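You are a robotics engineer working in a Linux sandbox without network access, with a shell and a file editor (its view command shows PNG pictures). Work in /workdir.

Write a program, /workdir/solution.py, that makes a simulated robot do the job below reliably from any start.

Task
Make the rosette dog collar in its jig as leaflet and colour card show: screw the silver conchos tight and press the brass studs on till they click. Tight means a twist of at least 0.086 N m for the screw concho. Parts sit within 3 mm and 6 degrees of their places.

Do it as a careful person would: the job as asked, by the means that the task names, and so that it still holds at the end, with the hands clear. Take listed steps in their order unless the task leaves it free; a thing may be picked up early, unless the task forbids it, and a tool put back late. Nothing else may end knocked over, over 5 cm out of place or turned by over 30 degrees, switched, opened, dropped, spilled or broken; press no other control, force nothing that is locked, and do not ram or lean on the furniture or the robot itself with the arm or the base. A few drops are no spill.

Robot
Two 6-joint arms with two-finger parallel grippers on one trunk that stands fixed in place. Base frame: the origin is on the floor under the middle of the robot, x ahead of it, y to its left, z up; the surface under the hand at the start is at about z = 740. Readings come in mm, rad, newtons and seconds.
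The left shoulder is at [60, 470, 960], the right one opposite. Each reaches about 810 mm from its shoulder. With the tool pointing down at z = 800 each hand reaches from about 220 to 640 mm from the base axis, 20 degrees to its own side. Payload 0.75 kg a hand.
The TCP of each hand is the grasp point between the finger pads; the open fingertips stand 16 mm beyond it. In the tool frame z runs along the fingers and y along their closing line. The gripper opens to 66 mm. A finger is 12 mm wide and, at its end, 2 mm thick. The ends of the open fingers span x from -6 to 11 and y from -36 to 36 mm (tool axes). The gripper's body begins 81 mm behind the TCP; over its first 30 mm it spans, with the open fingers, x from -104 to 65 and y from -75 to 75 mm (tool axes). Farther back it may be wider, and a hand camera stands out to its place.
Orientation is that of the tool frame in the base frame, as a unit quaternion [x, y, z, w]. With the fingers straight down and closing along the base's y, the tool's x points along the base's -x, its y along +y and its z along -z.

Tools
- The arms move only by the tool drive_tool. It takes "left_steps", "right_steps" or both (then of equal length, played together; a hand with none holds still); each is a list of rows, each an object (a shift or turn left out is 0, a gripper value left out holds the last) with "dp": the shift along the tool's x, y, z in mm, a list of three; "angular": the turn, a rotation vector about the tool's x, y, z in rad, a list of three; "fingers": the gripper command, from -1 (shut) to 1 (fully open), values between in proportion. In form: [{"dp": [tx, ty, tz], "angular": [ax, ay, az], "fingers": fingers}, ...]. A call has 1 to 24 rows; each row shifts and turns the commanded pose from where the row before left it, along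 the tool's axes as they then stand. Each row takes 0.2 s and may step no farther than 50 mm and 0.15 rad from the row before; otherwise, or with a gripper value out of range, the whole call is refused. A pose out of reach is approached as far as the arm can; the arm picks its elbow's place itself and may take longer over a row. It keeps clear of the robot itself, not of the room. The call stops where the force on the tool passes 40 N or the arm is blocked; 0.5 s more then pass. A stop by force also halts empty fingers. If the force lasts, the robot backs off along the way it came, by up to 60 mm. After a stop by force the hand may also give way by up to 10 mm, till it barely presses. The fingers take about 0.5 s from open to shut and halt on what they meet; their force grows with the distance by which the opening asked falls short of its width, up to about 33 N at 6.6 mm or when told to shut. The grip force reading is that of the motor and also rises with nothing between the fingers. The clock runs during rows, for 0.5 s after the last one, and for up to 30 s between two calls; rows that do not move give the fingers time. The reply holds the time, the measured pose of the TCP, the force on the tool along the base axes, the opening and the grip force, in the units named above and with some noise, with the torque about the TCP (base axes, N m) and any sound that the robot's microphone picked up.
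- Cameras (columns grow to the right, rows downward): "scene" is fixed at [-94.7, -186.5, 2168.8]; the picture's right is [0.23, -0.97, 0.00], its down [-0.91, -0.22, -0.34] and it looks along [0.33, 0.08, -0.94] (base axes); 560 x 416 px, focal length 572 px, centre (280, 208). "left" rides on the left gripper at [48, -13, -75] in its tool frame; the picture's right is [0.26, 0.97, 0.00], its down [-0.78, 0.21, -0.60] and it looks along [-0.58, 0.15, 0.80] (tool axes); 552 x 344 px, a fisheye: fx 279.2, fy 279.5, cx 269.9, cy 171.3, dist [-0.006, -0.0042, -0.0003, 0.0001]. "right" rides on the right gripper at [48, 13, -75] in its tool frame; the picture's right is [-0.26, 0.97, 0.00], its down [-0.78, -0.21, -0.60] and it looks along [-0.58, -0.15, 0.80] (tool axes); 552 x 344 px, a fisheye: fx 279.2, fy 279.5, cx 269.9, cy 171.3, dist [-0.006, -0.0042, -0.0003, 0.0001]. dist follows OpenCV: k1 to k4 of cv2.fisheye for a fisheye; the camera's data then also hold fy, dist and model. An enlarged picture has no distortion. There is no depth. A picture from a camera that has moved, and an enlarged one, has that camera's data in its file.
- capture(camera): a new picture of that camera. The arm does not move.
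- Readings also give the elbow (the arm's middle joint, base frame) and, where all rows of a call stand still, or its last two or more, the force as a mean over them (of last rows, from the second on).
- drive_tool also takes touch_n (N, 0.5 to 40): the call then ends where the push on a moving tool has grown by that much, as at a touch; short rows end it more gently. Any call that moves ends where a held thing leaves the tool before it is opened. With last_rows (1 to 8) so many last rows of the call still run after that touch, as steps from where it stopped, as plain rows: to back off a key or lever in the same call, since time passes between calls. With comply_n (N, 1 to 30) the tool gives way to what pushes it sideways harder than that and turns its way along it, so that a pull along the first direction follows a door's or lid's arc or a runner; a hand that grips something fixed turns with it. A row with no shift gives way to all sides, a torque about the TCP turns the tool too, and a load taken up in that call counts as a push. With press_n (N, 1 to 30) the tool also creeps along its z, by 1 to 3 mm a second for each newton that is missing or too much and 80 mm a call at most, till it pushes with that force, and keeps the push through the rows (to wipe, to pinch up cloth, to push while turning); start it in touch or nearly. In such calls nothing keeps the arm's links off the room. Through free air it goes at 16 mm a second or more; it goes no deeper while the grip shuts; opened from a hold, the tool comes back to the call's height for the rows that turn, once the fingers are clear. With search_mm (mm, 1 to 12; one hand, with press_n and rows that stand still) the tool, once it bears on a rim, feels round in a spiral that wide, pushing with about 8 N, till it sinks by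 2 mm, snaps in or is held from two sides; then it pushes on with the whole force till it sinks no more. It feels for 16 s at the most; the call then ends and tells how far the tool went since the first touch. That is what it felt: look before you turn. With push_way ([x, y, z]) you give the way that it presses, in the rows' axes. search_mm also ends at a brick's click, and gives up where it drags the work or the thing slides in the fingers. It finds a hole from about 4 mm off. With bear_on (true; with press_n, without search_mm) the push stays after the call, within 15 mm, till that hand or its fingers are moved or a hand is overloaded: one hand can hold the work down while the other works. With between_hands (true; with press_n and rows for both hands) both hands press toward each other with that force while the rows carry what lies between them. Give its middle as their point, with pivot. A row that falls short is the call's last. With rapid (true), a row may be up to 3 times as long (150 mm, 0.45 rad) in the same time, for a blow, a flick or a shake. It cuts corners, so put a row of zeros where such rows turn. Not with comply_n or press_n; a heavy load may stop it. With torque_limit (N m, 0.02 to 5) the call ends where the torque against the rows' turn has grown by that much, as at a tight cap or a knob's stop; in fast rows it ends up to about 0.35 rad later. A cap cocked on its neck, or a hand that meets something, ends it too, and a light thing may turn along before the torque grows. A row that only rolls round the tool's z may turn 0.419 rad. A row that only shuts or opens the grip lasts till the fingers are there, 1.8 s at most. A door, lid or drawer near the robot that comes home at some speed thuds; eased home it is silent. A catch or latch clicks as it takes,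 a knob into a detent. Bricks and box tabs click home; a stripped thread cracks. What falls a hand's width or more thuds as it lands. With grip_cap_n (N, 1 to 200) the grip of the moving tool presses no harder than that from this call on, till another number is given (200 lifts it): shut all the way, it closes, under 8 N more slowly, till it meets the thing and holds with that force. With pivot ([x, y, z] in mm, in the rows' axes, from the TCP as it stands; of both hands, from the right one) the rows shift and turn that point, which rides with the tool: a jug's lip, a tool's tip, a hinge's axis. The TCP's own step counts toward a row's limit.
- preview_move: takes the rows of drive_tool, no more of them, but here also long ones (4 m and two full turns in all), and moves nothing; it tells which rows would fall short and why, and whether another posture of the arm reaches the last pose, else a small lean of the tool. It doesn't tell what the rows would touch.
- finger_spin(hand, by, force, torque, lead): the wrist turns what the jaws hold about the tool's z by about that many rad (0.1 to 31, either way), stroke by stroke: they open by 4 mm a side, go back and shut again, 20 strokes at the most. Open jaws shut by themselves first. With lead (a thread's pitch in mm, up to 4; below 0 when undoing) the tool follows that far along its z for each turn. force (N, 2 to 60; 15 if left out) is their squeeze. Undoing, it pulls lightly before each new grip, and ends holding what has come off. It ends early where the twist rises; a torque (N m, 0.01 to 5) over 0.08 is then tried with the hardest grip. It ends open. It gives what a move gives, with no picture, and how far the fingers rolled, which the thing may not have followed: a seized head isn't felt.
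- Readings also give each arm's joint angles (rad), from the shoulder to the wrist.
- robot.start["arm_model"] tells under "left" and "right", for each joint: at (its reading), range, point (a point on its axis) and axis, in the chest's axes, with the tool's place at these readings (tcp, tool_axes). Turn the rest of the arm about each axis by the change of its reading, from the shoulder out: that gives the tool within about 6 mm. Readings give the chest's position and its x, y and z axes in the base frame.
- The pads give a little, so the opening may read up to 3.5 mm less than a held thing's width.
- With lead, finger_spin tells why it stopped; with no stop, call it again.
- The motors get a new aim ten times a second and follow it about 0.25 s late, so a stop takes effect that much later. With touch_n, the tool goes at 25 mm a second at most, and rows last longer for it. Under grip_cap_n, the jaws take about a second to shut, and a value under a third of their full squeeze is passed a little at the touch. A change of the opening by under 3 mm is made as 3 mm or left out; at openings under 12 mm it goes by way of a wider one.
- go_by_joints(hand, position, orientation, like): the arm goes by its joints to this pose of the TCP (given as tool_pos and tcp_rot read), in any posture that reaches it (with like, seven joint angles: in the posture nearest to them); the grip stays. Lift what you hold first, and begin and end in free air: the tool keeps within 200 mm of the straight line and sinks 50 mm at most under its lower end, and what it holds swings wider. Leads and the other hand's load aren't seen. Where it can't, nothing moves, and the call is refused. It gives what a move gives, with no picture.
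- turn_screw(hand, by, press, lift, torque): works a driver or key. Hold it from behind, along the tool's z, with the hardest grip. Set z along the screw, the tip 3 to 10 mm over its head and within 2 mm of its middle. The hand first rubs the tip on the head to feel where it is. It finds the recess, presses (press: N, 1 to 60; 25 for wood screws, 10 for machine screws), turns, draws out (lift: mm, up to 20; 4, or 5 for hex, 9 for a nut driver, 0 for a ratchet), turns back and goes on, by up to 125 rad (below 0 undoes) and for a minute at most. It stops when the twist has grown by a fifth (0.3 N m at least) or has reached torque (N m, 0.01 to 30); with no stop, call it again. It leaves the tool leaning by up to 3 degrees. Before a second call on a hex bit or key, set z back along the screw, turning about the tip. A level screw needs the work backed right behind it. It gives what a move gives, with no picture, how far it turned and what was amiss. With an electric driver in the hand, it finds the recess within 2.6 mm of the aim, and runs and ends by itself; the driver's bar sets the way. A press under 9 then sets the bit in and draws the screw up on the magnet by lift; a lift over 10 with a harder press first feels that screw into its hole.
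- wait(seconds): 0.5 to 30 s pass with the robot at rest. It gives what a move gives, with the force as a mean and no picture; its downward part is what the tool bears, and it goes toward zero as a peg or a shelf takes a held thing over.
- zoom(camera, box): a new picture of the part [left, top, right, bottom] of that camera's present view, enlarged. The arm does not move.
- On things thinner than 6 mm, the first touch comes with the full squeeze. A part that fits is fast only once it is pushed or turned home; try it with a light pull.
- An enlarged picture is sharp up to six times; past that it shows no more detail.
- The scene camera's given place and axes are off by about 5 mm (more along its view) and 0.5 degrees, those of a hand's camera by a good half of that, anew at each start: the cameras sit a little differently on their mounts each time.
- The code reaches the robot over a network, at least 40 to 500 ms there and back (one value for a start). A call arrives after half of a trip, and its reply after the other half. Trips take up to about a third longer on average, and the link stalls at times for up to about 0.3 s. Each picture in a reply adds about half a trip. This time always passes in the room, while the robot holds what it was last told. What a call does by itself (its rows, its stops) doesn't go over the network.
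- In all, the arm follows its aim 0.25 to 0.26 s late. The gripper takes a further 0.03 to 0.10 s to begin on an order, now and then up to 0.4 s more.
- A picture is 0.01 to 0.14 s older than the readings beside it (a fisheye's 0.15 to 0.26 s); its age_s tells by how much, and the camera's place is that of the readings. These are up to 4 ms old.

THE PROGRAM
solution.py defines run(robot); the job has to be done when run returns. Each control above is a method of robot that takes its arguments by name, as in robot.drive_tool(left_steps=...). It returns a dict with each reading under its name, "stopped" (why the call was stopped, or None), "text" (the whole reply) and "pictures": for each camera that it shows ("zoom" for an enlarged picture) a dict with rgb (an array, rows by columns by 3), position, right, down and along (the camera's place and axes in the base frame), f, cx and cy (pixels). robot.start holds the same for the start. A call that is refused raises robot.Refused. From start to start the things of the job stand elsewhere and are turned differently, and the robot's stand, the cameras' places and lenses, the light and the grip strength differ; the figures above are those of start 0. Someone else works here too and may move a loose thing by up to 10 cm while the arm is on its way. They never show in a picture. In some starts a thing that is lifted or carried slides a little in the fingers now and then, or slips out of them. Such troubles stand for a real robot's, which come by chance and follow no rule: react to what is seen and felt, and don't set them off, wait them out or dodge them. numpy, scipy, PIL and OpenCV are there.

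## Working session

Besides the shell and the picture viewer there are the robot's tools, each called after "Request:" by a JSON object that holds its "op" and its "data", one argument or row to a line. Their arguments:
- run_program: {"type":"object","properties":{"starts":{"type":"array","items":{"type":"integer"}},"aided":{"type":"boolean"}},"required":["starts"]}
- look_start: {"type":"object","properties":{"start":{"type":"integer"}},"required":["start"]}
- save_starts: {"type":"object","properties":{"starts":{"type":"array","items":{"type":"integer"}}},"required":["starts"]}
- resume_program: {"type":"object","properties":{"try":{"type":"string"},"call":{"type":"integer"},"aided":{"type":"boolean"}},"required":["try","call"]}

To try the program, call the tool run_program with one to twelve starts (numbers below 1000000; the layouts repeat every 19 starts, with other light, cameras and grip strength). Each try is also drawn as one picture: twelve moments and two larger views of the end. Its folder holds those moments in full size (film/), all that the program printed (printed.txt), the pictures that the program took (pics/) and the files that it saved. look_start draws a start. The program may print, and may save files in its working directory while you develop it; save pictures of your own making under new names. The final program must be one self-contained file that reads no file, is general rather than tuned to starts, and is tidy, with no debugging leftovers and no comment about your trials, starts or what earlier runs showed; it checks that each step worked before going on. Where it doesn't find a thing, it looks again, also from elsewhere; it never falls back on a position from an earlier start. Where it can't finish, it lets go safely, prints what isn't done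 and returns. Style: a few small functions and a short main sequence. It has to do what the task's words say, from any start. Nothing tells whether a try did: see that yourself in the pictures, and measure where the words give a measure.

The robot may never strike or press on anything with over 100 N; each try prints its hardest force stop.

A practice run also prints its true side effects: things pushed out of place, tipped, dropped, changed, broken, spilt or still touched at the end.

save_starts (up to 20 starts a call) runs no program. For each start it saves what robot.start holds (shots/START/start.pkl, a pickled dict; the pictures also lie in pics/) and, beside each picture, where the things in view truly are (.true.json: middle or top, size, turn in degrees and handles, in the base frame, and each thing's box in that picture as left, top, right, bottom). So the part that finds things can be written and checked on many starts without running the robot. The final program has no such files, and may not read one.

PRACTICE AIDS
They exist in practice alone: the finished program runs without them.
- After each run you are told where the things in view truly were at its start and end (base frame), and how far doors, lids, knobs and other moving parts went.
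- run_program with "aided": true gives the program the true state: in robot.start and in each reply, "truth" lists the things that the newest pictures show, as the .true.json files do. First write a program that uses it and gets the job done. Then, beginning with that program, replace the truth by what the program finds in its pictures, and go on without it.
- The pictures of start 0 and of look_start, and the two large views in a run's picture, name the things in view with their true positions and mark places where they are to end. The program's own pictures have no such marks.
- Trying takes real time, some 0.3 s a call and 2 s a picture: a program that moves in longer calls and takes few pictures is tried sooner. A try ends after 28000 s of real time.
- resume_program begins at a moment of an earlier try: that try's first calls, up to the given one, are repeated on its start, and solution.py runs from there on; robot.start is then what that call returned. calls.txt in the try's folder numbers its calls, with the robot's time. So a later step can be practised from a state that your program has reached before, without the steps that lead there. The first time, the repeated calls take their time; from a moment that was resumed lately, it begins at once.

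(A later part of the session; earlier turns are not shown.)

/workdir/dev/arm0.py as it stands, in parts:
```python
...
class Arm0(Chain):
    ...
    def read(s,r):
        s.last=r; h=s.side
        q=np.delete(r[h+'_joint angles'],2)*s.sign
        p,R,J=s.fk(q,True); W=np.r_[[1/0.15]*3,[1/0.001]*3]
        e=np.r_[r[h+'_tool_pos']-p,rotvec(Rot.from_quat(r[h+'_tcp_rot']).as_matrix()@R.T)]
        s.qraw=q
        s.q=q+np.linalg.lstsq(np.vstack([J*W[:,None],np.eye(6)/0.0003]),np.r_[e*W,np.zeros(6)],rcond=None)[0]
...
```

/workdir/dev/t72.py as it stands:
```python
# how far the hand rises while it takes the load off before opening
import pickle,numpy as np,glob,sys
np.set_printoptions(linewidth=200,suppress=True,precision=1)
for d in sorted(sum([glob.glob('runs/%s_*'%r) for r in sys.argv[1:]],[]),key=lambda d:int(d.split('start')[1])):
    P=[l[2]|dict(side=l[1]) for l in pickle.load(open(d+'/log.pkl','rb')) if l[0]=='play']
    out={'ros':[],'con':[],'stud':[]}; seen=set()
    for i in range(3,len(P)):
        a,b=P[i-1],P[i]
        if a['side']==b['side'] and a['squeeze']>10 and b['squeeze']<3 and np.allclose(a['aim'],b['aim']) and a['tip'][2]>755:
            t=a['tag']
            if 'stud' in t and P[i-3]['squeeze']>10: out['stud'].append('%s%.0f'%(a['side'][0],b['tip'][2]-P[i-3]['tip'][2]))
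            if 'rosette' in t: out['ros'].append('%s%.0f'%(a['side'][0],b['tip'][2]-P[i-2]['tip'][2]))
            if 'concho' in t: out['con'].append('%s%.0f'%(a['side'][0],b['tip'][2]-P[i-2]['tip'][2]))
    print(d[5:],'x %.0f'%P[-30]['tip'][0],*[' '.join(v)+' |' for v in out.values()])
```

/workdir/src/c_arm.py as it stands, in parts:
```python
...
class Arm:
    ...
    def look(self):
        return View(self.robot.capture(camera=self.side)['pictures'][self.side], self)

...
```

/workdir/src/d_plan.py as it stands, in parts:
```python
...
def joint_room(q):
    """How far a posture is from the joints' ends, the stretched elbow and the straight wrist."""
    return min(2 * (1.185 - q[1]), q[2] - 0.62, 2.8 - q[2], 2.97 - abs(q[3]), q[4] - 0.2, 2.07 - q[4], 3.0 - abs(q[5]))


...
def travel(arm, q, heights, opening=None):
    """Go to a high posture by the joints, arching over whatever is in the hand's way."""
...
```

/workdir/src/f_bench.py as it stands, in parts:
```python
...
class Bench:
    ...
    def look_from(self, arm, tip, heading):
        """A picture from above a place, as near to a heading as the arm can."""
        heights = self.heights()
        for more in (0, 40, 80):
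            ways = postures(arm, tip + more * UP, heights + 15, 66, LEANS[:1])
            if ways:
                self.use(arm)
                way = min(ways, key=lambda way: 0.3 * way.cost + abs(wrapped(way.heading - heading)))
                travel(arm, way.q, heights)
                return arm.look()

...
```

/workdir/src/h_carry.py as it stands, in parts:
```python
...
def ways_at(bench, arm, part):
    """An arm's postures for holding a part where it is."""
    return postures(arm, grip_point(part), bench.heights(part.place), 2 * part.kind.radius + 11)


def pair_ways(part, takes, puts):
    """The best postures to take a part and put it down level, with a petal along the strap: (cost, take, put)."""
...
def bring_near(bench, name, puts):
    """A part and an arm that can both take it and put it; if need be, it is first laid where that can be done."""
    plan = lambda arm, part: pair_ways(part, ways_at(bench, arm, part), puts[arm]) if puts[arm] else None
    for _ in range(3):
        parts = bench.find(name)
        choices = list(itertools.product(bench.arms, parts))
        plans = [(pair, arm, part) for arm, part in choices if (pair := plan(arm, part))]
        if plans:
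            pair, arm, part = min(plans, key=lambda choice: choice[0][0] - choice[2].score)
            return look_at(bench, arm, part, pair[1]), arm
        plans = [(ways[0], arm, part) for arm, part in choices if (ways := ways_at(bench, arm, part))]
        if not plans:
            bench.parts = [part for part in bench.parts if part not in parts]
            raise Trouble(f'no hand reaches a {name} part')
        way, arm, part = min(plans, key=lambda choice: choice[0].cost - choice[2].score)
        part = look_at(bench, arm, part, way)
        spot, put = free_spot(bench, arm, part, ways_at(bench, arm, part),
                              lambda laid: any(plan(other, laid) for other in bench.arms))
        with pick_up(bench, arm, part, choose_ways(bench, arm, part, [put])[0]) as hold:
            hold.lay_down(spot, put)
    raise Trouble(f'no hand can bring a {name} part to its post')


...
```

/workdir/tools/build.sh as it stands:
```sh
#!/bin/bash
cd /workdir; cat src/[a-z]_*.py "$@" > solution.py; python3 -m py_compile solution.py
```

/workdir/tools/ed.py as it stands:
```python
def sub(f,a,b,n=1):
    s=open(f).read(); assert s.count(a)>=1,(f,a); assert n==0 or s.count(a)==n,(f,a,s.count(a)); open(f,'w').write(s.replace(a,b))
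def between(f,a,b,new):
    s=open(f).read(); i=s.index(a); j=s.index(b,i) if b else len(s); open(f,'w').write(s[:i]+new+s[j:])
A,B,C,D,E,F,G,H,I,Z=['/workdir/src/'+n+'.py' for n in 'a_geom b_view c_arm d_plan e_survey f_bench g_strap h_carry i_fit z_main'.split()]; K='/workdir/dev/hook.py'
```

View /tmp/m.png

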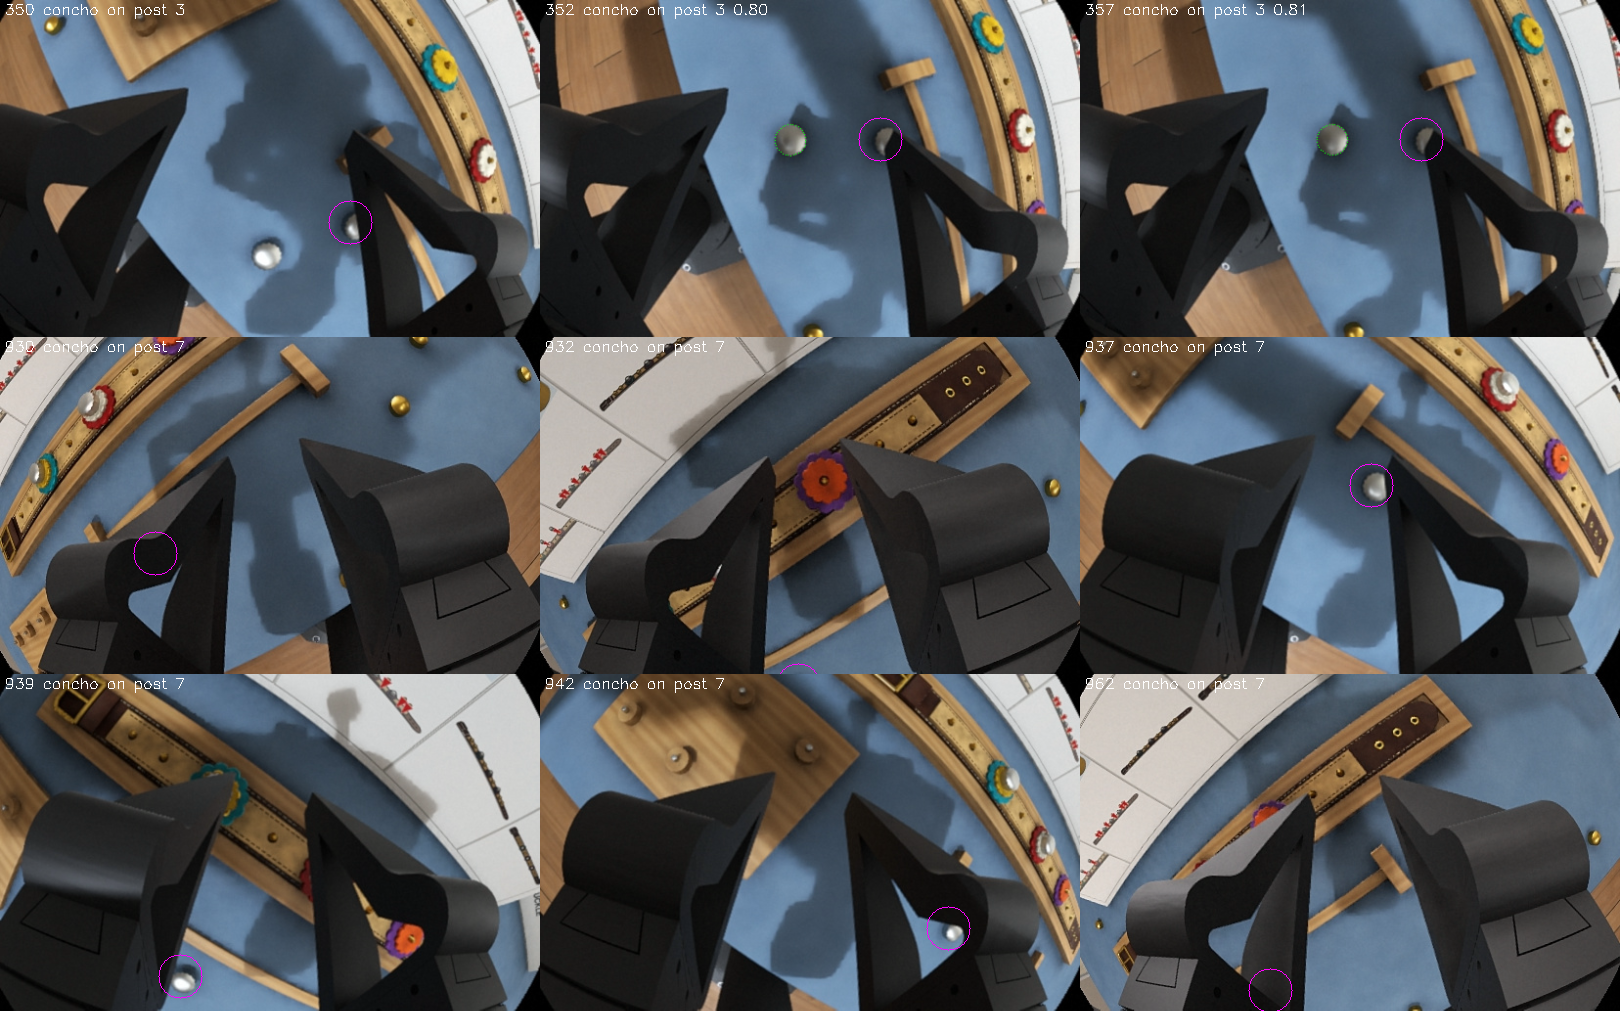

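```bash
cd /workdir; cat > /tmp/p.py <<'E'
exec(open('/workdir/tools/ed.py').read())
sub(F,"                travel(arm, way.q, heights)\n                return arm.look()","                travel(arm, way.q, heights, 66)\n                return arm.look()")
sub(H,'''    plan = lambda arm, part: pair_ways(part, ways_at(bench, arm, part), puts[arm]) if puts[arm] else None
    for _ in range(3):
''','''    def plan(arm, part):
        takes = ways_at(bench, arm, part) if puts[arm] else []
        return pair_ways(part, [way for way in takes if joint_room(way.q) > 0.04], puts[arm])

    for _ in range(3):
''')
E
python3 /tmp/p.py; cat src/a_geom.py
```

```text
"""Make the rosette dog collar: face strap, large and small rosettes, conchos, studs."""
import contextlib
import itertools
from collections import namedtuple

import cv2
import numpy as np
from scipy import ndimage
from scipy.spatial.transform import Rotation

# ---------------------------------------------------------------- the kit (mm)
TABLE = 740.0
RAIL, COLLAR, PINS = TABLE + 14.5, TABLE + 16.0, TABLE + 18.0       # PINS: where the board holds its rosettes
JIG_HALF, JIG_ENDS = 29.8, (-265.0, 244.2)
POSTS = np.array([152, 125, 85, 42.5, 0, -42.5, -85, -125, -152])    # from the buckle on
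LONG = (2, 4, 6)
LARGE_COLOURS, SMALL_COLOURS = ('teal', 'red', 'purple'), ('yellow', 'white', 'orange')     # as on the colour card
LAYERS = COLLAR + np.array([4, 8.8])       # where large and small rosettes lie
POST_TOPS = COLLAR + np.array([17.4 if i in LONG else 8.4 for i in range(9)])
PETAL, FLUTE = np.pi / 6, np.pi / 8
TIGHT = 0.086       # N m
SLIP_LEVER = 0.0045     # N m of twist that the pads pass to a concho before they slip, for each newton of squeeze
UP = np.array([0.0, 0.0, 1.0])
TIP = np.array([-2.2, 0, 15.8])     # the lower corner of the fingertips, in tool axes


class Trouble(Exception):
    """A step that did not work."""


def require(condition, complaint):
    if not condition:
        raise Trouble(complaint)


# ---------------------------------------------------------------- geometry
def rz(a):
    c, s = np.cos(a), np.sin(a)
    return np.array([[c, -s, 0], [s, c, 0], [0, 0, 1.0]])


def ry(a):
    c, s = np.cos(a), np.sin(a)
    return np.array([[c, 0, s], [0, 1.0, 0], [-s, 0, c]])


def turn(vector):
    return Rotation.from_rotvec(vector).as_matrix()


def rotvec(matrix):
    return Rotation.from_matrix(matrix).as_rotvec()


def norm(v):
    return np.linalg.norm(v, axis=-1)


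def unit(v):
    return v / norm(v)[..., None]


def wrapped(angle, period=2 * np.pi):
    return (angle + period / 2) % period - period / 2


def pose_variance(shift, twist):
    return np.diag(np.repeat([shift, twist], 3) ** 2.0)


def eased(count):
    """Shares of a move that starts and ends gently."""
    return (1 - np.cos(np.linspace(0, np.pi, count + 1)[1:])) / 2


def leaning(heading, lean):
    """Tool axes with the fingers leaning toward a heading and the camera above them."""
    return rz(heading + np.pi) @ ry(np.pi + lean)


def heading_of(axes):
    return np.arctan2(axes[0, 1], -axes[1, 1])


def robust_fit(residuals, x, steps, prior, scale, rounds=5):
    """Gauss-Newton with Cauchy weights; prior is (mean, spread) of x."""
    x = np.array(x, float)
    mean, spread = prior
    for _ in range(rounds):
        r = residuals(x)
        slope = np.array([(residuals(x + d) - r) / d.sum() for d in np.diag(steps)]).T
        weighted = slope.T / (scale ** 2 + r ** 2)
        x -= np.linalg.solve(weighted @ slope + np.diag(1.0 / np.square(spread)),
                             weighted @ r + (x - mean) / np.square(spread))
    return x


def finger_points(width, side, step=9):
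    """Points on the outline of one finger, in tool axes."""
    z = np.r_[np.arange(16, -22, -step), -22, -38, -52, -64, -75]
    edges = np.c_[np.interp(-z, [-16, 38, 52, 75], [-2.2, -20, -28, -21]),
                  np.interp(-z, [-16, 38, 52, 75], [6.5, 22, 30, 21])]
    faces = np.c_[np.interp(-z, [0, 55], [0, 4]), np.interp(-z, [-16, 9, 39, 52], [2, 13, 24, 28])]
    return np.array([[x, side * (width / 2 + y), k] for k, xs, ys in zip(z, edges, faces)
                     for x in (*xs, xs.mean()) for y in ys])


class Chain:
    """Kinematics of one arm, with all joints counted the way of the right arm."""

    def __init__(self, start, side):
        model = start['arm_model'][side]
        points = np.array(model['point'])
        way = np.sign(model['axis'][0][2])
        self.signs = np.array([way, 1, 1, way, 1, way])
        at = np.delete(model['at'], 2) * self.signs
        self.shoulder = points[1] + start['chest position']
        self.upper = (rz(at[0]) @ ry(at[1])).T @ (points[3] - points[1]) * [1, 0, 1]
        self.fore, self.tool = norm(points[5] - points[3]), norm(model['tcp'] - points[5])

    def frames(self, q):
        """Place and axes of the tool, and a point and direction for each joint."""
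        base = rz(q[0])
        fore = base @ ry(q[1] + q[2])
        rolled = fore @ rz(q[3])
        axes = rolled @ ry(q[4]) @ rz(q[5])
        elbow = self.shoulder + base @ ry(q[1]) @ self.upper
        wrist = elbow + fore[:, 2] * self.fore
        points = np.array([self.shoulder, self.shoulder, elbow, wrist, wrist, wrist])
        ways = np.array([UP, base[:, 1], base[:, 1], fore[:, 2], rolled[:, 1], axes[:, 2]])
        return wrist + axes[:, 2] * self.tool, axes, points, ways

    def forward(self, q):
        return self.frames(q)[:2]

    def jacobian(self, q, point=(0, 0, 0)):
        place, axes, points, ways = self.frames(q)
        return np.vstack([np.cross(ways, place + axes @ point - points).T, ways.T])

    def loads(self, q):
        """The arm's own weight on each joint, as a lever in metres."""
        place, _, points, ways = self.frames(q)
        links = np.array([points[2] - points[1], points[3] - points[2], place - points[3]])
        shares = np.array([[0, 0, 0], [1, .62, .25], [0, .62, .25], [0, 0, .25], [0, 0, .25], [0, 0, 0]])
        return (np.cross(shares @ links, -UP) * ways).sum(1) / 1000

    def inverse(self, place, axes):
        wrist = place - axes[:, 2] * self.tool - self.shoulder
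        upper, skew = norm(self.upper), np.arctan2(self.upper[0], self.upper[2])
        cosine = (wrist @ wrist - upper ** 2 - self.fore ** 2) / (2 * upper * self.fore)
        bend = np.arccos(np.clip(cosine, -1, 1))
        base = np.arctan2(wrist[1], wrist[0])
        lift = (np.arctan2(np.hypot(*wrist[:2]), wrist[2]) - skew
                - np.arctan2(self.fore * np.sin(bend), upper + self.fore * np.cos(bend)))
        rest = (rz(base) @ ry(lift + bend + skew)).T @ axes
        return np.array([base, lift, bend + skew, np.arctan2(rest[1, 2], rest[0, 2]),
                         np.arccos(np.clip(rest[2, 2], -1, 1)), np.arctan2(rest[2, 1], -rest[2, 0])])


ERROR_SPREAD = np.r_[[0.03] * 3, [0.05] * 3, [0.005] * 3, [0.02] * 4]    # joints, camera, sag
```

```bash
cd /workdir; grep -h "heard" runs/06[01]_*/trace.txt | sed 's/.*\(heard[^]]*\)\].*/\1/' | sort | uniq -c; python3 dev/t72.py 061 | cut -c1-110; tools/build.sh dev/hook.py; python3 tools/lint.py | grep -v "unused local"; rm -rf bak/src_062; cp -r src bak/src_062
```

```text
    137 heard: snap'
061_start124 x 465 l-0 l-1 r-4 l1 l0 r-2 | l1 r1 r0 | l-0 l-2 l1 r-2 r-0 r-3 |
061_start125 x 488 l-1 l-0 l-0 l-3 l-0 l-2 | l0 r-0 r0 | l-2 l-2 l-3 r-2 r-2 r0 |
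061_start126 x 510 l1 l-0 l-2 l-0 l0 l-0 | l1 l7 l-0 r-1 | l-3 l-1 l-2 l-1 r-3 r-1 |
061_start127 x 491 l0 l-0 l0 l0 l0 l-3 | l0 r0 r-0 | l-0 l-2 l-0 r-2 r-0 r-1 |
061_start128 x 526 l-0 l-1 l-1 l-1 l-2 l-0 | l0 r-0 r-0 | l-1 l-2 l-1 r-1 r-1 r-1 |
061_start129 x 303 l0 l-4 l-0 l0 l1 l1 | l-0 r1 r0 | l-1 l-1 l-1 r-1 r-2 r-1 |
061_start130 x 360 l1 l0 l0 l0 l0 l0 | l2 r-0 r-1 | l-2 l-1 l-2 r-1 r-1 r-2 |
061_start131 x 430 l0 l-2 r0 l-2 l0 r-3 | r0 r-1 r-0 | l-2 l-1 r-1 r-2 r-0 r-2 |
061_start135 x 534 l-3 l-4 r-1 l0 l-3 r0 | l0 l1 r1 | l-1 l-1 l-1 r-1 r-1 r-1 |
061_start138 x 582 l0 l-1 r-4 l1 l-0 r-4 | l0 r-0 r-0 | l-2 l-0 l1 r-3 r-1 r-2 |
061_start141 x 676 l-0 l0 r-2 l0 l1 r-1 | l2 l0 r1 | l-2 l-2 l-1 r-3 r-2 r-2 |
061_start142 x 388 l-2 l0 r-0 l0 l1 r-4 | l1 r0 r1 | l-1 l-1 l-1 r-1 r-1 r-0 |
unused globals {'fit_rosette', 'fit_stud', 'fit_concho'}
lines 1675 long 0
```

Request:
{"op": "run_program", "data": {
  "starts": [132,133,134,136,137,139,140,143,145,154,157,161]
}}

```text
start 132: the program ran to its end; ended at 1059 s after 515 calls; force stops 0; side effects: none; picture: runs/062_start132/film.png
truly, at the start (base frame, mm): face strap middle [404.0, 11.0, 756.0], turned -90.0 degrees; large leather rosette middle [364.0, 305.0, 760.0], turned -86.0 degrees; large leather rosette middle [369.0, 247.0, 760.0], turned -86.0 degrees; large leather rosette middle [360.0, 362.0, 760.0], turned -86.0 degrees; small leather rosette middle [309.0, 242.0, 760.0], turned -86.0 degrees; small leather rosette middle [300.0, 358.0, 760.0], turned -86.0 degrees; small leather rosette middle [305.0, 300.0, 760.0], turned -86.0 degrees; screw concho middle [381.0, -236.0, 745.0], turned -52.0 degrees; screw concho middle [336.0, -245.0, 745.0], turned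 -141.0 degrees; screw concho middle [493.0, -286.0, 745.0], turned -99.0 degrees; brass stud middle [288.0, 89.0, 746.0], turned -147.0 degrees; brass stud middle [346.0, -177.0, 746.0], turned -144.0 degrees; brass stud middle [360.0, 24.0, 746.0], turned -78.0 degrees; brass stud middle [306.0, -57.0, 746.0], turned -13.0 degrees; brass stud middle [320.0, 115.0, 746.0], turned -179.0 degrees; brass stud middle [296.0, -101.0, 746.0], turned 22.0 degrees
truly, at the end (base frame, mm): face strap middle [501.0, 20.0, 761.0], turned -92.0 degrees; large leather rosette middle [504.0, 105.0, 765.0], turned -120.0 degrees; small leather rosette middle [504.0, 105.0, 770.0], turned -121.0 degrees; small leather rosette middle [501.0, 21.0, 770.0], turned -179.0 degrees; small leather rosette middle [497.0, -65.0, 770.0], turned 147.0 degrees; screw concho middle [505.0, 105.0, 780.0], turned -103.0 degrees; screw concho middle [336.0, -245.0, 745.0], turned -141.0 degrees; screw concho middle [493.0, -286.0, 745.0], turned -99.0 degrees; brass stud middle [288.0, 89.0, 746.0], turned -147.0 degrees; brass stud middle [346.0, -177.0, 746.0], turned -144.0 degrees; brass stud middle [306.0, -57.0, 746.0], turned -13.0 degrees; brass stud middle [320.0, 115.0, 746.0], turned -179.0 degrees; brass stud middle [296.0, -101.0, 746.0], turned 22.0 degrees; door lever middle [714.0, 661.0, 1021.0], turned to -0.0 degrees (shut 0.0, open 40.0); letter h slug middle [452.0, -630.0, 751.0], turned -90.0 degrees; letter n slug middle [382.0, -630.0, 751.0], turned -90.0 degrees
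truly, parts that move: door lever turns from 0 (shut) to 40 (open) degrees: -0 at the start, -0 to -0 on the way, -0 at the end; light switch rocker turns from -7 (shut) to 7 (open) degrees: 7 at the start, 7 to 7 on the way, 7 at the end
#475 concho on post 3: the concho part does not show on post 3
#480 concho on post 3: the concho part does not show on post 3
#483 concho on post 3: the concho part does not show on post 3
#488 concho on post 3: the concho part does not show on post 3
#491 concho on post 3: the concho part does not show on post 3
#494 concho on post 3: the concho part does not show on post 3
#499 concho on post 3: the concho part does not show on post 3
#504 concho on post 3: the concho part does not show on post 3
#508 concho on post 3: the concho part does not show on post 3
#513 concho on post 3: the concho part does not show on post 3
#515 Not done: concho on post 3, concho on post 5, concho on post 7, check of the collar under the conchos, stud on post 1, stud on post 2, stud on post 4, stud on post 6, stud on post 8, stud on post 9, check of the collar in its jig
#515 t 1059 cpu 154

start 133: the program ran to its end; ended at 3528 s after 1789 calls; force stops 0; side effects: none; picture: runs/062_start133/film.png
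truly, at the start (base frame, mm): face strap middle [429.0, -84.0, 756.0], turned -83.0 degrees; large leather rosette middle [447.0, 282.0, 760.0], turned -101.0 degrees; large leather rosette middle [436.0, 225.0, 760.0], turned -101.0 degrees; large leather rosette middle [458.0, 339.0, 760.0], turned -101.0 degrees; small leather rosette middle [377.0, 237.0, 760.0], turned -101.0 degrees; small leather rosette middle [399.0, 350.0, 760.0], turned -101.0 degrees; small leather rosette middle [388.0, 293.0, 760.0], turned -101.0 degrees; screw concho middle [481.0, -343.0, 745.0], turned 40.0 degrees; screw concho middle [416.0, -291.0, 745.0], turned 136.0 degrees; screw concho middle [365.0, -263.0, 745.0], turned -39.0 degrees; brass stud middle [386.0, 126.0, 746.0], turned -35.0 degrees; brass stud middle [319.0, 48.0, 746.0], turned 32.0 degrees; brass stud middle [347.0, -219.0, 746.0], turned -170.0 degrees; brass stud middle [494.0, -410.0, 746.0], turned -100.0 degrees; brass stud middle [372.0, -59.0, 746.0], turned -155.0 degrees; brass stud middle [355.0, -416.0, 746.0], turned 139.0 degrees
truly, at the end (base frame, mm): face strap middle [536.0, -31.0, 758.0], turned -90.0 degrees; large leather rosette middle [537.0, 54.0, 762.0], turned -148.0 degrees; large leather rosette middle [537.0, -31.0, 762.0], turned -58.0 degrees; large leather rosette middle [537.0, -116.0, 762.0], turned -148.0 degrees; small leather rosette middle [537.0, 55.0, 767.0], turned 90.0 degrees; small leather rosette middle [538.0, -30.0, 767.0], turned 152.0 degrees; small leather rosette middle [536.0, -115.0, 767.0], turned -146.0 degrees; screw concho middle [537.0, -30.0, 774.0], turned -43.0 degrees; screw concho middle [537.0, -115.0, 774.0], turned 154.0 degrees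; screw concho middle [537.0, 55.0, 774.0], turned -154.0 degrees; brass stud middle [537.0, -182.0, 766.0], turned -31.0 degrees; brass stud middle [537.0, 122.0, 766.0], turned 44.0 degrees; brass stud middle [537.0, -73.0, 766.0], turned 140.0 degrees; brass stud middle [537.0, -155.0, 766.0], turned -57.0 degrees; brass stud middle [537.0, 95.0, 766.0], turned -128.0 degrees; brass stud middle [537.0, 12.0, 766.0], turned 66.0 degrees
#252 small yellow rosette: the yellow part does not show between the fingers
#305 small yellow rosette: the part does not find its post
#1789 The collar is done.
#1789 t 3528 cpu 471

start 134: the program ran to its end; ended at 3201 s after 1454 calls; force stops 0; side effects: none; picture: runs/062_start134/film.png
truly, at the start (base frame, mm): face strap middle [342.0, 31.0, 756.0], turned -88.0 degrees; large leather rosette middle [342.0, 311.0, 760.0], turned -103.0 degrees; large leather rosette middle [329.0, 255.0, 760.0], turned -103.0 degrees; large leather rosette middle [356.0, 368.0, 760.0], turned -103.0 degrees; small leather rosette middle [271.0, 269.0, 760.0], turned -103.0 degrees; small leather rosette middle [297.0, 382.0, 760.0], turned -103.0 degrees; small leather rosette middle [284.0, 325.0, 760.0], turned -103.0 degrees; screw concho middle [317.0, -243.0, 745.0], turned 10.0 degrees; screw concho middle [411.0, -391.0, 745.0], turned -170.0 degrees; screw concho middle [280.0, -202.0, 745.0], turned 30.0 degrees; brass stud middle [468.0, 367.0, 746.0], turned -83.0 degrees; brass stud middle [391.0, -47.0, 746.0], turned -108.0 degrees; brass stud middle [261.0, -14.0, 746.0], turned 43.0 degrees; brass stud middle [359.0, -166.0, 746.0], turned -148.0 degrees; brass stud middle [240.0, 151.0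, 746.0], turned -132.0 degrees; brass stud middle [284.0, 151.0, 746.0], turned -114.0 degrees
truly, at the end (base frame, mm): face strap middle [437.0, 20.0, 758.0], turned -90.0 degrees; large leather rosette middle [437.0, 105.0, 762.0], turned -148.0 degrees; large leather rosette middle [438.0, 19.0, 762.0], turned -150.0 degrees; large leather rosette middle [437.0, -66.0, 762.0], turned 148.0 degrees; small leather rosette middle [437.0, 105.0, 767.0], turned -57.0 degrees; small leather rosette middle [437.0, 19.0, 767.0], turned 179.0 degrees; small leather rosette middle [437.0, -65.0, 767.0], turned 151.0 degrees; screw concho middle [437.0, 105.0, 774.0], turned 77.0 degrees; screw concho middle [437.0, 20.0, 774.0], turned -114.0 degrees; screw concho middle [437.0, -65.0, 774.0], turned 67.0 degrees; brass stud middle [437.0, -132.0, 766.0], turned -11.0 degrees; brass stud middle [437.0, 145.0, 766.0], turned -45.0 degrees; brass stud middle [437.0, 172.0, 766.0], turned 77.0 degrees; brass stud middle [437.0, 62.0, 766.0], turned -92.0 degrees; door lever middle [664.0, 661.0, 1021.0], turned to -0.0 degrees (shut 0.0, open 40.0); letter h slug middle [402.0, -630.0, 751.0], turned -90.0 degrees
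truly, parts that move: door lever turns from 0 (shut) to 40 (open) degrees: -0 at the start, -0 to -0 on the way, -0 at the end
#1454 The collar is done.
#1454 t 3201 cpu 445

start 136: the program ran to its end; ended at 2575 s after 1120 calls; force stops 0; side effects: none; picture: runs/062_start136/film.png
truly, at the start (base frame, mm): face strap middle [439.0, -32.0, 756.0], turned -89.0 degrees; large leather rosette middle [443.0, 243.0, 760.0], turned -114.0 degrees; large leather rosette middle [419.0, 190.0, 760.0], turned -114.0 degrees; large leather rosette middle [466.0, 297.0, 760.0], turned -114.0 degrees; small leather rosette middle [364.0, 215.0, 760.0], turned -114.0 degrees; small leather rosette middle [411.0, 321.0, 760.0], turned -114.0 degrees; small leather rosette middle [388.0, 268.0, 760.0], turned -114.0 degrees; screw concho middle [343.0, -168.0, 745.0], turned 134.0 degrees; screw concho middle [383.0, -110.0, 745.0], turned 17.0 degrees; screw concho middle [422.0, -335.0, 745.0], turned -161.0 degrees; brass stud middle [386.0, -47.0, 746.0], turned 87.0 degrees; brass stud middle [396.0, -222.0, 746.0], turned 108.0 degrees; brass stud middle [552.0, 246.0, 746.0], turned -37.0 degrees; brass stud middle [470.0, -318.0, 746.0], turned 118.0 degrees; brass stud middle [430.0, -282.0, 746.0], turned 13.0 degrees; brass stud middle [371.0, -332.0, 746.0], turned -75.0 degrees
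truly, at the end (base frame, mm): face strap middle [543.0, -8.0, 761.0], turned -93.0 degrees; large leather rosette middle [547.0, 78.0, 765.0], turned 179.0 degrees; large leather rosette middle [544.0, -6.0, 765.0], turned -63.0 degrees; large leather rosette middle [541.0, -91.0, 765.0], turned -175.0 degrees; small leather rosette middle [548.0, 77.0, 770.0], turned -62.0 degrees; small leather rosette middle [543.0, -7.0, 770.0], turned 153.0 degrees; small leather rosette middle [540.0, -91.0, 770.0], turned -116.0 degrees; screw concho middle [343.0, -168.0, 745.0], turned 134.0 degrees; screw concho middle [548.0, 78.0, 777.0], turned 8.0 degrees; screw concho middle [544.0, -7.0, 777.0], turned -136.0 degrees; brass stud middle [386.0, -47.0, 746.0], turned 87.0 degrees; brass stud middle [396.0, -222.0, 746.0], turned 108.0 degrees; brass stud middle [470.0, -318.0, 746.0], turned 118.0 degrees; brass stud middle [430.0, -282.0, 746.0], turned 13.0 degrees; brass stud middle [371.0, -332.0, 746.0], turned -75.0 degrees; door lever middle [764.0, 611.0, 1021.0], turned to -0.0 degrees (shut 0.0, open 40.0)
truly, parts that move: door lever turns from 0 (shut) to 40 (open) degrees: -0 at the start, -0 to -0 on the way, -0 at the end
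#340 small orange rosette: the orange part is not where it was
#351 small orange rosette: the orange part is not where it was
#366 small orange rosette: the orange part is not where it was
#1056 concho on post 5: stopped in row 4 (right hand): the held thing left the tool; the commanded pose is now the measured one
#1061 concho on post 5: the leather does not show at post 5
#1067 concho on post 5: the leather does not show at post 5
#1074 concho on post 5: the leather does not show at post 5
#1077 concho on post 5: the leather does not show at post 5
#1085 concho on post 5: the leather does not show at post 5
#1091 concho on post 5: the leather does not show at post 5
#1101 concho on post 5: the leather does not show at post 5
#1108 concho on post 5: the leather does not show at post 5
#1118 concho on post 5: the leather does not show at post 5
#1120 Not done: concho on post 5, concho on post 7, check of the collar under the conchos, stud on post 1, stud on post 2, stud on post 4, stud on post 6, stud on post 8, stud on post 9, check of the collar in its jig
#1120 t 2575 cpu 332

start 137: the program ran to its end; ended at 3118 s after 1382 calls; force stops 0; side effects: none; picture: runs/062_start137/film.png
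truly, at the start (base frame, mm): face strap middle [352.0, 57.0, 756.0], turned -96.0 degrees; large leather rosette middle [340.0, 409.0, 760.0], turned -80.0 degrees; large leather rosette middle [351.0, 352.0, 760.0], turned -80.0 degrees; large leather rosette middle [330.0, 467.0, 760.0], turned -80.0 degrees; small leather rosette middle [292.0, 342.0, 760.0], turned -80.0 degrees; small leather rosette middle [271.0, 456.0, 760.0], turned -80.0 degrees; small leather rosette middle [281.0, 399.0, 760.0], turned -80.0 degrees; screw concho middle [258.0, 29.0, 745.0], turned -152.0 degrees; screw concho middle [300.0, -222.0, 745.0], turned 14.0 degrees; screw concho middle [362.0, -308.0, 745.0], turned -158.0 degrees; brass stud middle [228.0, 91.0, 746.0], turned -57.0 degrees; brass stud middle [288.0, 264.0, 746.0], turned 21.0 degrees; brass stud middle [267.0, -115.0, 746.0], turned -39.0 degrees; brass stud middle [232.0, 136.0, 746.0], turned -96.0 degrees; brass stud middle [362.0, -173.0, 746.0], turned 168.0 degrees; strap rest middle [352.0, 57.0, 747.0], turned -96.0 degrees
truly, at the end (base frame, mm): face strap middle [437.0, 69.0, 758.0], turned -90.0 degrees; large leather rosette middle [437.0, 155.0, 762.0], turned -123.0 degrees; large leather rosette middle [437.0, 69.0, 762.0], turned -120.0 degrees; large leather rosette middle [438.0, -15.0, 762.0], turned -177.0 degrees; small leather rosette middle [438.0, 155.0, 767.0], turned -123.0 degrees; small leather rosette middle [436.0, 70.0, 767.0], turned -180.0 degrees; small leather rosette middle [436.0, -15.0, 767.0], turned 178.0 degrees; screw concho middle [437.0, 155.0, 774.0], turned -13.0 degrees; screw concho middle [437.0, -15.0, 774.0], turned 36.0 degrees; screw concho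 middle [437.0, 70.0, 774.0], turned -96.0 degrees; brass stud middle [437.0, 222.0, 766.0], turned -20.0 degrees; brass stud middle [437.0, 112.0, 766.0], turned -40.0 degrees; brass stud middle [437.0, -82.0, 766.0], turned 37.0 degrees; brass stud middle [437.0, -55.0, 766.0], turned -51.0 degrees; brass stud middle [437.0, 27.0, 766.0], turned -135.0 degrees; door lever middle [664.0, 711.0, 1021.0], turned to -0.0 degrees (shut 0.0, open 40.0)
truly, parts that move: door lever turns from 0 (shut) to 40 (open) degrees: -0 at the start, -0 to -0 on the way, -0 at the end; light switch rocker turns from -7 (shut) to 7 (open) degrees: 7 at the start, 7 to 7 on the way, 7 at the end
#1382 The collar is done.
#1382 t 3118 cpu 451

start 139: the program ran to its end; ended at 3313 s after 1381 calls; force stops 0; side effects: none; picture: runs/062_start139/film.png
truly, at the start (base frame, mm): face strap middle [403.0, -75.0, 756.0], turned -90.0 degrees; large leather rosette middle [403.0, 222.0, 760.0], turned -94.0 degrees; large leather rosette middle [399.0, 164.0, 760.0], turned -94.0 degrees; large leather rosette middle [408.0, 280.0, 760.0], turned -94.0 degrees; small leather rosette middle [339.0, 169.0, 760.0], turned -94.0 degrees; small leather rosette middle [348.0, 284.0, 760.0], turned -94.0 degrees; small leather rosette middle [344.0, 227.0, 760.0], turned -94.0 degrees; screw concho middle [378.0, -343.0, 745.0], turned 56.0 degrees; screw concho middle [386.0, -474.0, 745.0], turned 95.0 degrees; screw concho middle [417.0, -389.0, 745.0], turned -11.0 degrees; brass stud middle [342.0, -97.0, 746.0], turned -42.0 degrees; brass stud middle [357.0, 4.0, 746.0], turned 22.0 degrees; brass stud middle [369.0, -300.0, 746.0], turned 167.0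 degrees; brass stud middle [298.0, -263.0, 746.0], turned -12.0 degrees; brass stud middle [284.0, -181.0, 746.0], turned 34.0 degrees; brass stud middle [349.0, -206.0, 746.0], turned -74.0 degrees
truly, at the end (base frame, mm): face strap middle [487.0, -81.0, 758.0], turned -90.0 degrees; large leather rosette middle [487.0, 4.0, 762.0], turned -148.0 degrees; large leather rosette middle [487.0, -80.0, 762.0], turned 180.0 degrees; large leather rosette middle [486.0, -165.0, 762.0], turned 178.0 degrees; small leather rosette middle [487.0, 4.0, 767.0], turned -28.0 degrees; small leather rosette middle [487.0, -81.0, 767.0], turned 148.0 degrees; small leather rosette middle [486.0, -166.0, 767.0], turned -122.0 degrees; screw concho middle [486.0, -80.0, 774.0], turned 87.0 degrees; screw concho middle [486.0, -165.0, 774.0], turned 125.0 degrees; screw concho middle [486.0, 5.0, 774.0], turned 43.0 degrees; brass stud middle [487.0, 45.0, 766.0], turned -29.0 degrees; brass stud middle [487.0, 72.0, 766.0], turned 45.0 degrees; brass stud middle [487.0, -38.0, 766.0], turned -130.0 degrees; brass stud middle [487.0, -123.0, 766.0], turned -44.0 degrees; brass stud middle [486.0, -232.0, 766.0], turned -4.0 degrees; brass stud middle [486.0, -205.0, 766.0], turned -97.0 degrees
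#1381 The collar is done.
#1381 t 3312 cpu 445

start 140: the program ran to its end; ended at 3364 s after 1383 calls; force stops 0; side effects: none; picture: runs/062_start140/film.png
truly, at the start (base frame, mm): face strap middle [414.0, -47.0, 756.0], turned -86.0 degrees; large leather rosette middle [425.0, 280.0, 760.0], turned -85.0 degrees; large leather rosette middle [430.0, 223.0, 760.0], turned -85.0 degrees; large leather rosette middle [419.0, 338.0, 760.0], turned -85.0 degrees; small leather rosette middle [370.0, 217.0, 760.0], turned -85.0 degrees; small leather rosette middle [359.0, 332.0, 760.0], turned -85.0 degrees; small leather rosette middle [365.0, 275.0, 760.0], turned -85.0 degrees; screw concho middle [444.0, -322.0, 745.0], turned -50.0 degrees; screw concho middle [438.0, -248.0, 745.0], turned -106.0 degrees; screw concho middle [397.0, -359.0, 745.0], turned 135.0 degrees; brass stud middle [336.0, 70.0, 746.0], turned 152.0 degrees; brass stud middle [351.0, -72.0, 746.0], turned -61.0 degrees; brass stud middle [564.0, 294.0, 746.0], turned -83.0 degrees; brass stud middle [396.0, -252.0, 746.0], turned -108.0 degrees; brass stud middle [390.0, -296.0, 746.0], turned -103.0 degrees; brass stud middle [470.0, 62.0, 746.0], turned -65.0 degrees
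truly, at the end (base frame, mm): face strap middle [537.0, -29.0, 758.0], turned -90.0 degrees; large leather rosette middle [537.0, 55.0, 762.0], turned -149.0 degrees; large leather rosette middle [536.0, -29.0, 762.0], turned -31.0 degrees; large leather rosette middle [537.0, -115.0, 762.0], turned -122.0 degrees; small leather rosette middle [537.0, 55.0, 767.0], turned -28.0 degrees; small leather rosette middle [536.0, -29.0, 767.0], turned 149.0 degrees; small leather rosette middle [537.0, -115.0, 767.0], turned -120.0 degrees; screw concho middle [536.0, -30.0, 774.0], turned -12.0 degrees; screw concho middle [536.0, 55.0, 774.0], turned 168.0 degrees; screw concho middle [536.0, -115.0, 774.0], turned 159.0 degrees; brass stud middle [536.0, 95.0, 766.0], turned -151.0 degrees; brass stud middle [536.0, 122.0, 766.0], turned -40.0 degrees; brass stud middle [536.0, 13.0, 766.0], turned -151.0 degrees; brass stud middle [536.0, -155.0, 766.0], turned -133.0 degrees; brass stud middle [536.0, -72.0, 766.0], turned -31.0 degrees; brass stud middle [536.0, -182.0, 766.0], turned -104.0 degrees
#1383 The collar is done.
#1383 t 3364 cpu 450

start 143: the program ran to its end; ended at 3146 s after 1487 calls; force stops 0; side effects: none; picture: runs/062_start143/film.png
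truly, at the start (base frame, mm): face strap middle [507.0, -34.0, 756.0], turned -91.0 degrees; large leather rosette middle [489.0, 293.0, 760.0], turned -102.0 degrees; large leather rosette middle [477.0, 237.0, 760.0], turned -102.0 degrees; large leather rosette middle [502.0, 350.0, 760.0], turned -102.0 degrees; small leather rosette middle [418.0, 249.0, 760.0], turned -102.0 degrees; small leather rosette middle [443.0, 363.0, 760.0], turned -102.0 degrees; small leather rosette middle [431.0, 306.0, 760.0], turned -102.0 degrees; screw concho middle [418.0, -11.0, 745.0], turned -104.0 degrees; screw concho middle [501.0, -245.0, 745.0], turned -20.0 degrees; screw concho middle [547.0, -361.0, 745.0], turned -165.0 degrees; brass stud middle [444.0, 90.0, 746.0], turned 74.0 degrees; brass stud middle [458.0, 43.0, 746.0], turned -109.0 degrees; brass stud middle [388.0, 65.0, 746.0], turned -79.0 degrees; brass stud middle [407.0, -213.0, 746.0], turned -176.0 degrees; brass stud middle [464.0, -397.0, 746.0], turned -106.0 degrees; brass stud middle [452.0, -163.0, 746.0], turned 69.0 degrees
truly, at the end (base frame, mm): face strap middle [586.0, -30.0, 758.0], turned -90.0 degrees; large leather rosette middle [586.0, 55.0, 762.0], turned 177.0 degrees; large leather rosette middle [587.0, -31.0, 762.0], turned -31.0 degrees; large leather rosette middle [586.0, -115.0, 762.0], turned -149.0 degrees; small leather rosette middle [586.0, 54.0, 767.0], turned -63.0 degrees; small leather rosette middle [586.0, -31.0, 767.0], turned 149.0 degrees; small leather rosette middle [586.0, -115.0, 767.0], turned -149.0 degrees; screw concho middle [587.0, 55.0, 774.0], turned -151.0 degrees; screw concho middle [587.0, -30.0, 774.0], turned 3.0 degrees;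 screw concho middle [587.0, -115.0, 774.0], turned -147.0 degrees; brass stud middle [587.0, 122.0, 766.0], turned 63.0 degrees; brass stud middle [587.0, 12.0, 766.0], turned -72.0 degrees; brass stud middle [587.0, 95.0, 766.0], turned -15.0 degrees; brass stud middle [587.0, -73.0, 766.0], turned 120.0 degrees; brass stud middle [587.0, -182.0, 766.0], turned -49.0 degrees; brass stud middle [587.0, -155.0, 766.0], turned 35.0 degrees
#1295 stud on post 2: the stud part does not show between the fingers
#1331 stud on post 4: the stud part is not where it was
#1487 The collar is done.
#1487 t 3146 cpu 453

start 145: the program ran to its end; ended at 3736 s after 1550 calls; force stops 0; side effects: none; picture: runs/062_start145/film.png
truly, at the start (base frame, mm): face strap middle [488.0, 78.0, 756.0], turned -102.0 degrees; large leather rosette middle [504.0, 348.0, 760.0], turned -89.0 degrees; large leather rosette middle [506.0, 290.0, 760.0], turned -89.0 degrees; large leather rosette middle [503.0, 406.0, 760.0], turned -89.0 degrees; small leather rosette middle [446.0, 289.0, 760.0], turned -89.0 degrees; small leather rosette middle [443.0, 405.0, 760.0], turned -89.0 degrees; small leather rosette middle [444.0, 347.0, 760.0], turned -89.0 degrees; screw concho middle [415.0, 51.0, 745.0], turned -8.0 degrees; screw concho middle [393.0, -223.0, 745.0], turned -141.0 degrees; screw concho middle [490.0, -123.0, 745.0], turned -128.0 degrees; brass stud middle [376.0, 329.0, 746.0], turned 41.0 degrees; brass stud middle [407.0, 211.0, 746.0], turned 66.0 degrees; brass stud middle [398.0, -139.0, 746.0], turned 38.0 degrees; brass stud middle [468.0, -195.0, 746.0], turned -171.0 degrees; brass stud middle [623.0, -310.0, 746.0], turned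 82.0 degrees; brass stud middle [507.0, -181.0, 746.0], turned 159.0 degrees
truly, at the end (base frame, mm): face strap middle [587.0, 69.0, 758.0], turned -90.0 degrees; large leather rosette middle [587.0, 154.0, 762.0], turned -149.0 degrees; large leather rosette middle [586.0, 69.0, 762.0], turned -151.0 degrees; large leather rosette middle [587.0, -16.0, 762.0], turned -177.0 degrees; small leather rosette middle [587.0, 154.0, 767.0], turned -149.0 degrees; small leather rosette middle [587.0, 70.0, 767.0], turned 177.0 degrees; small leather rosette middle [587.0, -16.0, 767.0], turned 153.0 degrees; screw concho middle [587.0, 154.0, 774.0], turned -46.0 degrees; screw concho middle [587.0, 70.0, 774.0], turned -104.0 degrees; screw concho middle [587.0, -15.0, 774.0], turned -116.0 degrees; brass stud middle [587.0, 194.0, 766.0], turned 83.0 degrees; brass stud middle [587.0, 221.0, 766.0], turned 48.0 degrees; brass stud middle [587.0, 27.0, 766.0], turned 83.0 degrees; brass stud middle [587.0, 112.0, 766.0], turned -134.0 degrees; brass stud middle [587.0, -55.0, 766.0], turned 130.0 degrees; brass stud middle [587.0, -82.0, 766.0], turned 127.0 degrees
#1550 The collar is done.
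#1550 t 3736 cpu 455

start 154: the program ran to its end; ended at 3690 s after 1644 calls; force stops 0; side effects: none; picture: runs/062_start154/film.png
truly, at the start (base frame, mm): face strap middle [507.0, 35.0, 756.0], turned -87.0 degrees; large leather rosette middle [489.0, 305.0, 760.0], turned -92.0 degrees; large leather rosette middle [488.0, 247.0, 760.0], turned -92.0 degrees; large leather rosette middle [491.0, 363.0, 760.0], turned -92.0 degrees; small leather rosette middle [428.0, 249.0, 760.0], turned -92.0 degrees; small leather rosette middle [431.0, 365.0, 760.0], turned -92.0 degrees; small leather rosette middle [429.0, 307.0, 760.0], turned -92.0 degrees; screw concho middle [412.0, -36.0, 745.0], turned -126.0 degrees; screw concho middle [428.0, -282.0, 745.0], turned 111.0 degrees; screw concho middle [596.0, -427.0, 745.0], turned 110.0 degrees; brass stud middle [430.0, 45.0, 746.0], turned 66.0 degrees; brass stud middle [610.0, 303.0, 746.0], turned -113.0 degrees; brass stud middle [451.0, 177.0, 746.0], turned 142.0 degrees; brass stud middle [529.0, -201.0, 746.0], turned 125.0 degrees; brass stud middle [494.0, -177.0, 746.0], turned 156.0 degrees; rosette board middle [459.0, 306.0, 752.0], turned -92.0 degrees
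truly, at the end (base frame, mm): face strap middle [586.0, 19.0, 758.0], turned -90.0 degrees; large leather rosette middle [586.0, 105.0, 762.0], turned -150.0 degrees; large leather rosette middle [587.0, 19.0, 762.0], turned -180.0 degrees; large leather rosette middle [587.0, -65.0, 762.0], turned -148.0 degrees; small leather rosette middle [586.0, 105.0, 767.0], turned -150.0 degrees; small leather rosette middle [587.0, 20.0, 767.0], turned -179.0 degrees; small leather rosette middle [587.0, -64.0, 767.0], turned -120.0 degrees; screw concho middle [587.0, 105.0, 774.0], turned -144.0 degrees; screw concho middle [587.0, 20.0, 774.0], turned 150.0 degrees; screw concho middle [587.0, -65.0, 774.0], turned 126.0 degrees; brass stud middle [587.0, 172.0, 766.0], turned 101.0 degrees; brass stud middle [587.0, 145.0, 766.0], turned -122.0 degrees; brass stud middle [587.0, 63.0, 766.0], turned 88.0 degrees; brass stud middle [587.0, -105.0, 766.0], turned 155.0 degrees; brass stud middle [587.0, -22.0, 766.0], turned 42.0 degrees; brass stud middle [587.0, -132.0, 766.0], turned 125.0 degrees
#1644 The collar is done.
#1644 t 3690 cpu 450

start 157: the program ran to its end; ended at 3725 s after 1594 calls; force stops 1, the hardest at 40 N; side effects: none; picture: runs/062_start157/film.png
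truly, at the start (base frame, mm): face strap middle [507.0, -24.0, 756.0], turned -87.0 degrees; large leather rosette middle [502.0, 263.0, 760.0], turned -92.0 degrees; large leather rosette middle [500.0, 205.0, 760.0], turned -92.0 degrees; large leather rosette middle [504.0, 321.0, 760.0], turned -92.0 degrees; small leather rosette middle [440.0, 207.0, 760.0], turned -92.0 degrees; small leather rosette middle [444.0, 323.0, 760.0], turned -92.0 degrees; small leather rosette middle [442.0, 265.0, 760.0], turned -92.0 degrees; screw concho middle [639.0, -459.0, 745.0], turned -166.0 degrees; screw concho middle [481.0, -275.0, 745.0], turned 48.0 degrees; screw concho middle [586.0, -403.0, 745.0], turned 23.0 degrees; brass stud middle [396.0, 384.0, 746.0], turned 122.0 degrees; brass stud middle [386.0, 165.0, 746.0], turned -60.0 degrees; brass stud middle [405.0, 51.0, 746.0], turned 5.0 degrees; brass stud middle [392.0, -58.0, 746.0], turned -111.0 degrees; brass stud middle [366.0, -107.0, 746.0], turned -123.0 degrees; brass stud middle [493.0, -208.0, 746.0], turned -87.0 degrees
truly, at the end (base frame, mm): face strap middle [587.0, -29.0, 758.0], turned -90.0 degrees; large leather rosette middle [588.0, 56.0, 762.0], turned -147.0 degrees; large leather rosette middle [587.0, -31.0, 762.0], turned -179.0 degrees; large leather rosette middle [587.0, -115.0, 762.0], turned -118.0 degrees; small leather rosette middle [588.0, 56.0, 767.0], turned -57.0 degrees; small leather rosette middle [587.0, -30.0, 767.0], turned 150.0 degrees; small leather rosette middle [587.0, -114.0, 767.0], turned -91.0 degrees; screw concho middle [587.0, 55.0, 774.0], turned -169.0 degrees; screw concho middle [587.0, -115.0, 774.0], turned -37.0 degrees; screw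 concho middle [587.0, -30.0, 774.0], turned 64.0 degrees; brass stud middle [587.0, 95.0, 766.0], turned 35.0 degrees; brass stud middle [587.0, 13.0, 766.0], turned 42.0 degrees; brass stud middle [587.0, -72.0, 766.0], turned -21.0 degrees; brass stud middle [587.0, 122.0, 766.0], turned -82.0 degrees; brass stud middle [587.0, -182.0, 766.0], turned 164.0 degrees; brass stud middle [587.0, -155.0, 766.0], turned -116.0 degrees
truly, parts that move: door lever turns from 0 (shut) to 40 (open) degrees: -0 at the start, -0 to -0 on the way, -0 at the end
#824 concho on post 5: stopped in row 11 (right hand): the held thing left the tool; the commanded pose is now the measured one
#837 concho on post 5: the collar had shifted in the jig
#1054 concho on post 5: stopped in row 1 (right hand): the force on the tool passed its limit at 40 N (the readings are from after the stop); the commanded pose is now the measured one
#1594 The collar is done.
#1594 t 3725 cpu 459

start 161: the program ran to its end; ended at 3179 s after 1492 calls; force stops 0; side effects: none; picture: runs/062_start161/film.png
truly, at the start (base frame, mm): face strap middle [501.0, 16.0, 756.0], turned -90.0 degrees; large leather rosette middle [492.0, 315.0, 760.0], turned -92.0 degrees; large leather rosette middle [490.0, 257.0, 760.0], turned -92.0 degrees; large leather rosette middle [494.0, 373.0, 760.0], turned -92.0 degrees; small leather rosette middle [430.0, 259.0, 760.0], turned -92.0 degrees; small leather rosette middle [435.0, 375.0, 760.0], turned -92.0 degrees; small leather rosette middle [432.0, 317.0, 760.0], turned -92.0 degrees; screw concho middle [441.0, -150.0, 745.0], turned -64.0 degrees; screw concho middle [596.0, -286.0, 745.0], turned 72.0 degrees;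 screw concho middle [461.0, -224.0, 745.0], turned -176.0 degrees; brass stud middle [440.0, -78.0, 746.0], turned 73.0 degrees; brass stud middle [390.0, -29.0, 746.0], turned 135.0 degrees; brass stud middle [389.0, -132.0, 746.0], turned -151.0 degrees; brass stud middle [450.0, 181.0, 746.0], turned 53.0 degrees; brass stud middle [525.0, -376.0, 746.0], turned 147.0 degrees; brass stud middle [546.0, 128.0, 746.0], turned -11.0 degrees
truly, at the end (base frame, mm): face strap middle [587.0, 18.0, 758.0], turned -90.0 degrees; large leather rosette middle [587.0, 104.0, 762.0], turned -150.0 degrees; large leather rosette middle [587.0, 20.0, 762.0], turned 178.0 degrees; large leather rosette middle [586.0, -65.0, 762.0], turned -152.0 degrees; small leather rosette middle [587.0, 104.0, 767.0], turned -150.0 degrees; small leather rosette middle [586.0, 19.0, 767.0], turned 150.0 degrees; small leather rosette middle [586.0, -65.0, 767.0], turned -121.0 degrees; screw concho middle [586.0, 104.0, 774.0], turned -62.0 degrees; screw concho middle [586.0, 19.0, 774.0], turned 105.0 degrees; screw concho middle [586.0, -66.0, 774.0], turned -138.0 degrees; brass stud middle [586.0, -23.0, 766.0], turned 30.0 degrees; brass stud middle [586.0, 144.0, 766.0], turned 165.0 degrees; brass stud middle [586.0, -106.0, 766.0], turned 150.0 degrees; brass stud middle [586.0, 62.0, 766.0], turned 117.0 degrees; brass stud middle [586.0, -133.0, 766.0], turned 129.0 degrees; brass stud middle [586.0, 171.0, 766.0], turned -2.0 degrees
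#1492 The collar is done.
#1492 t 3178 cpu 449
```

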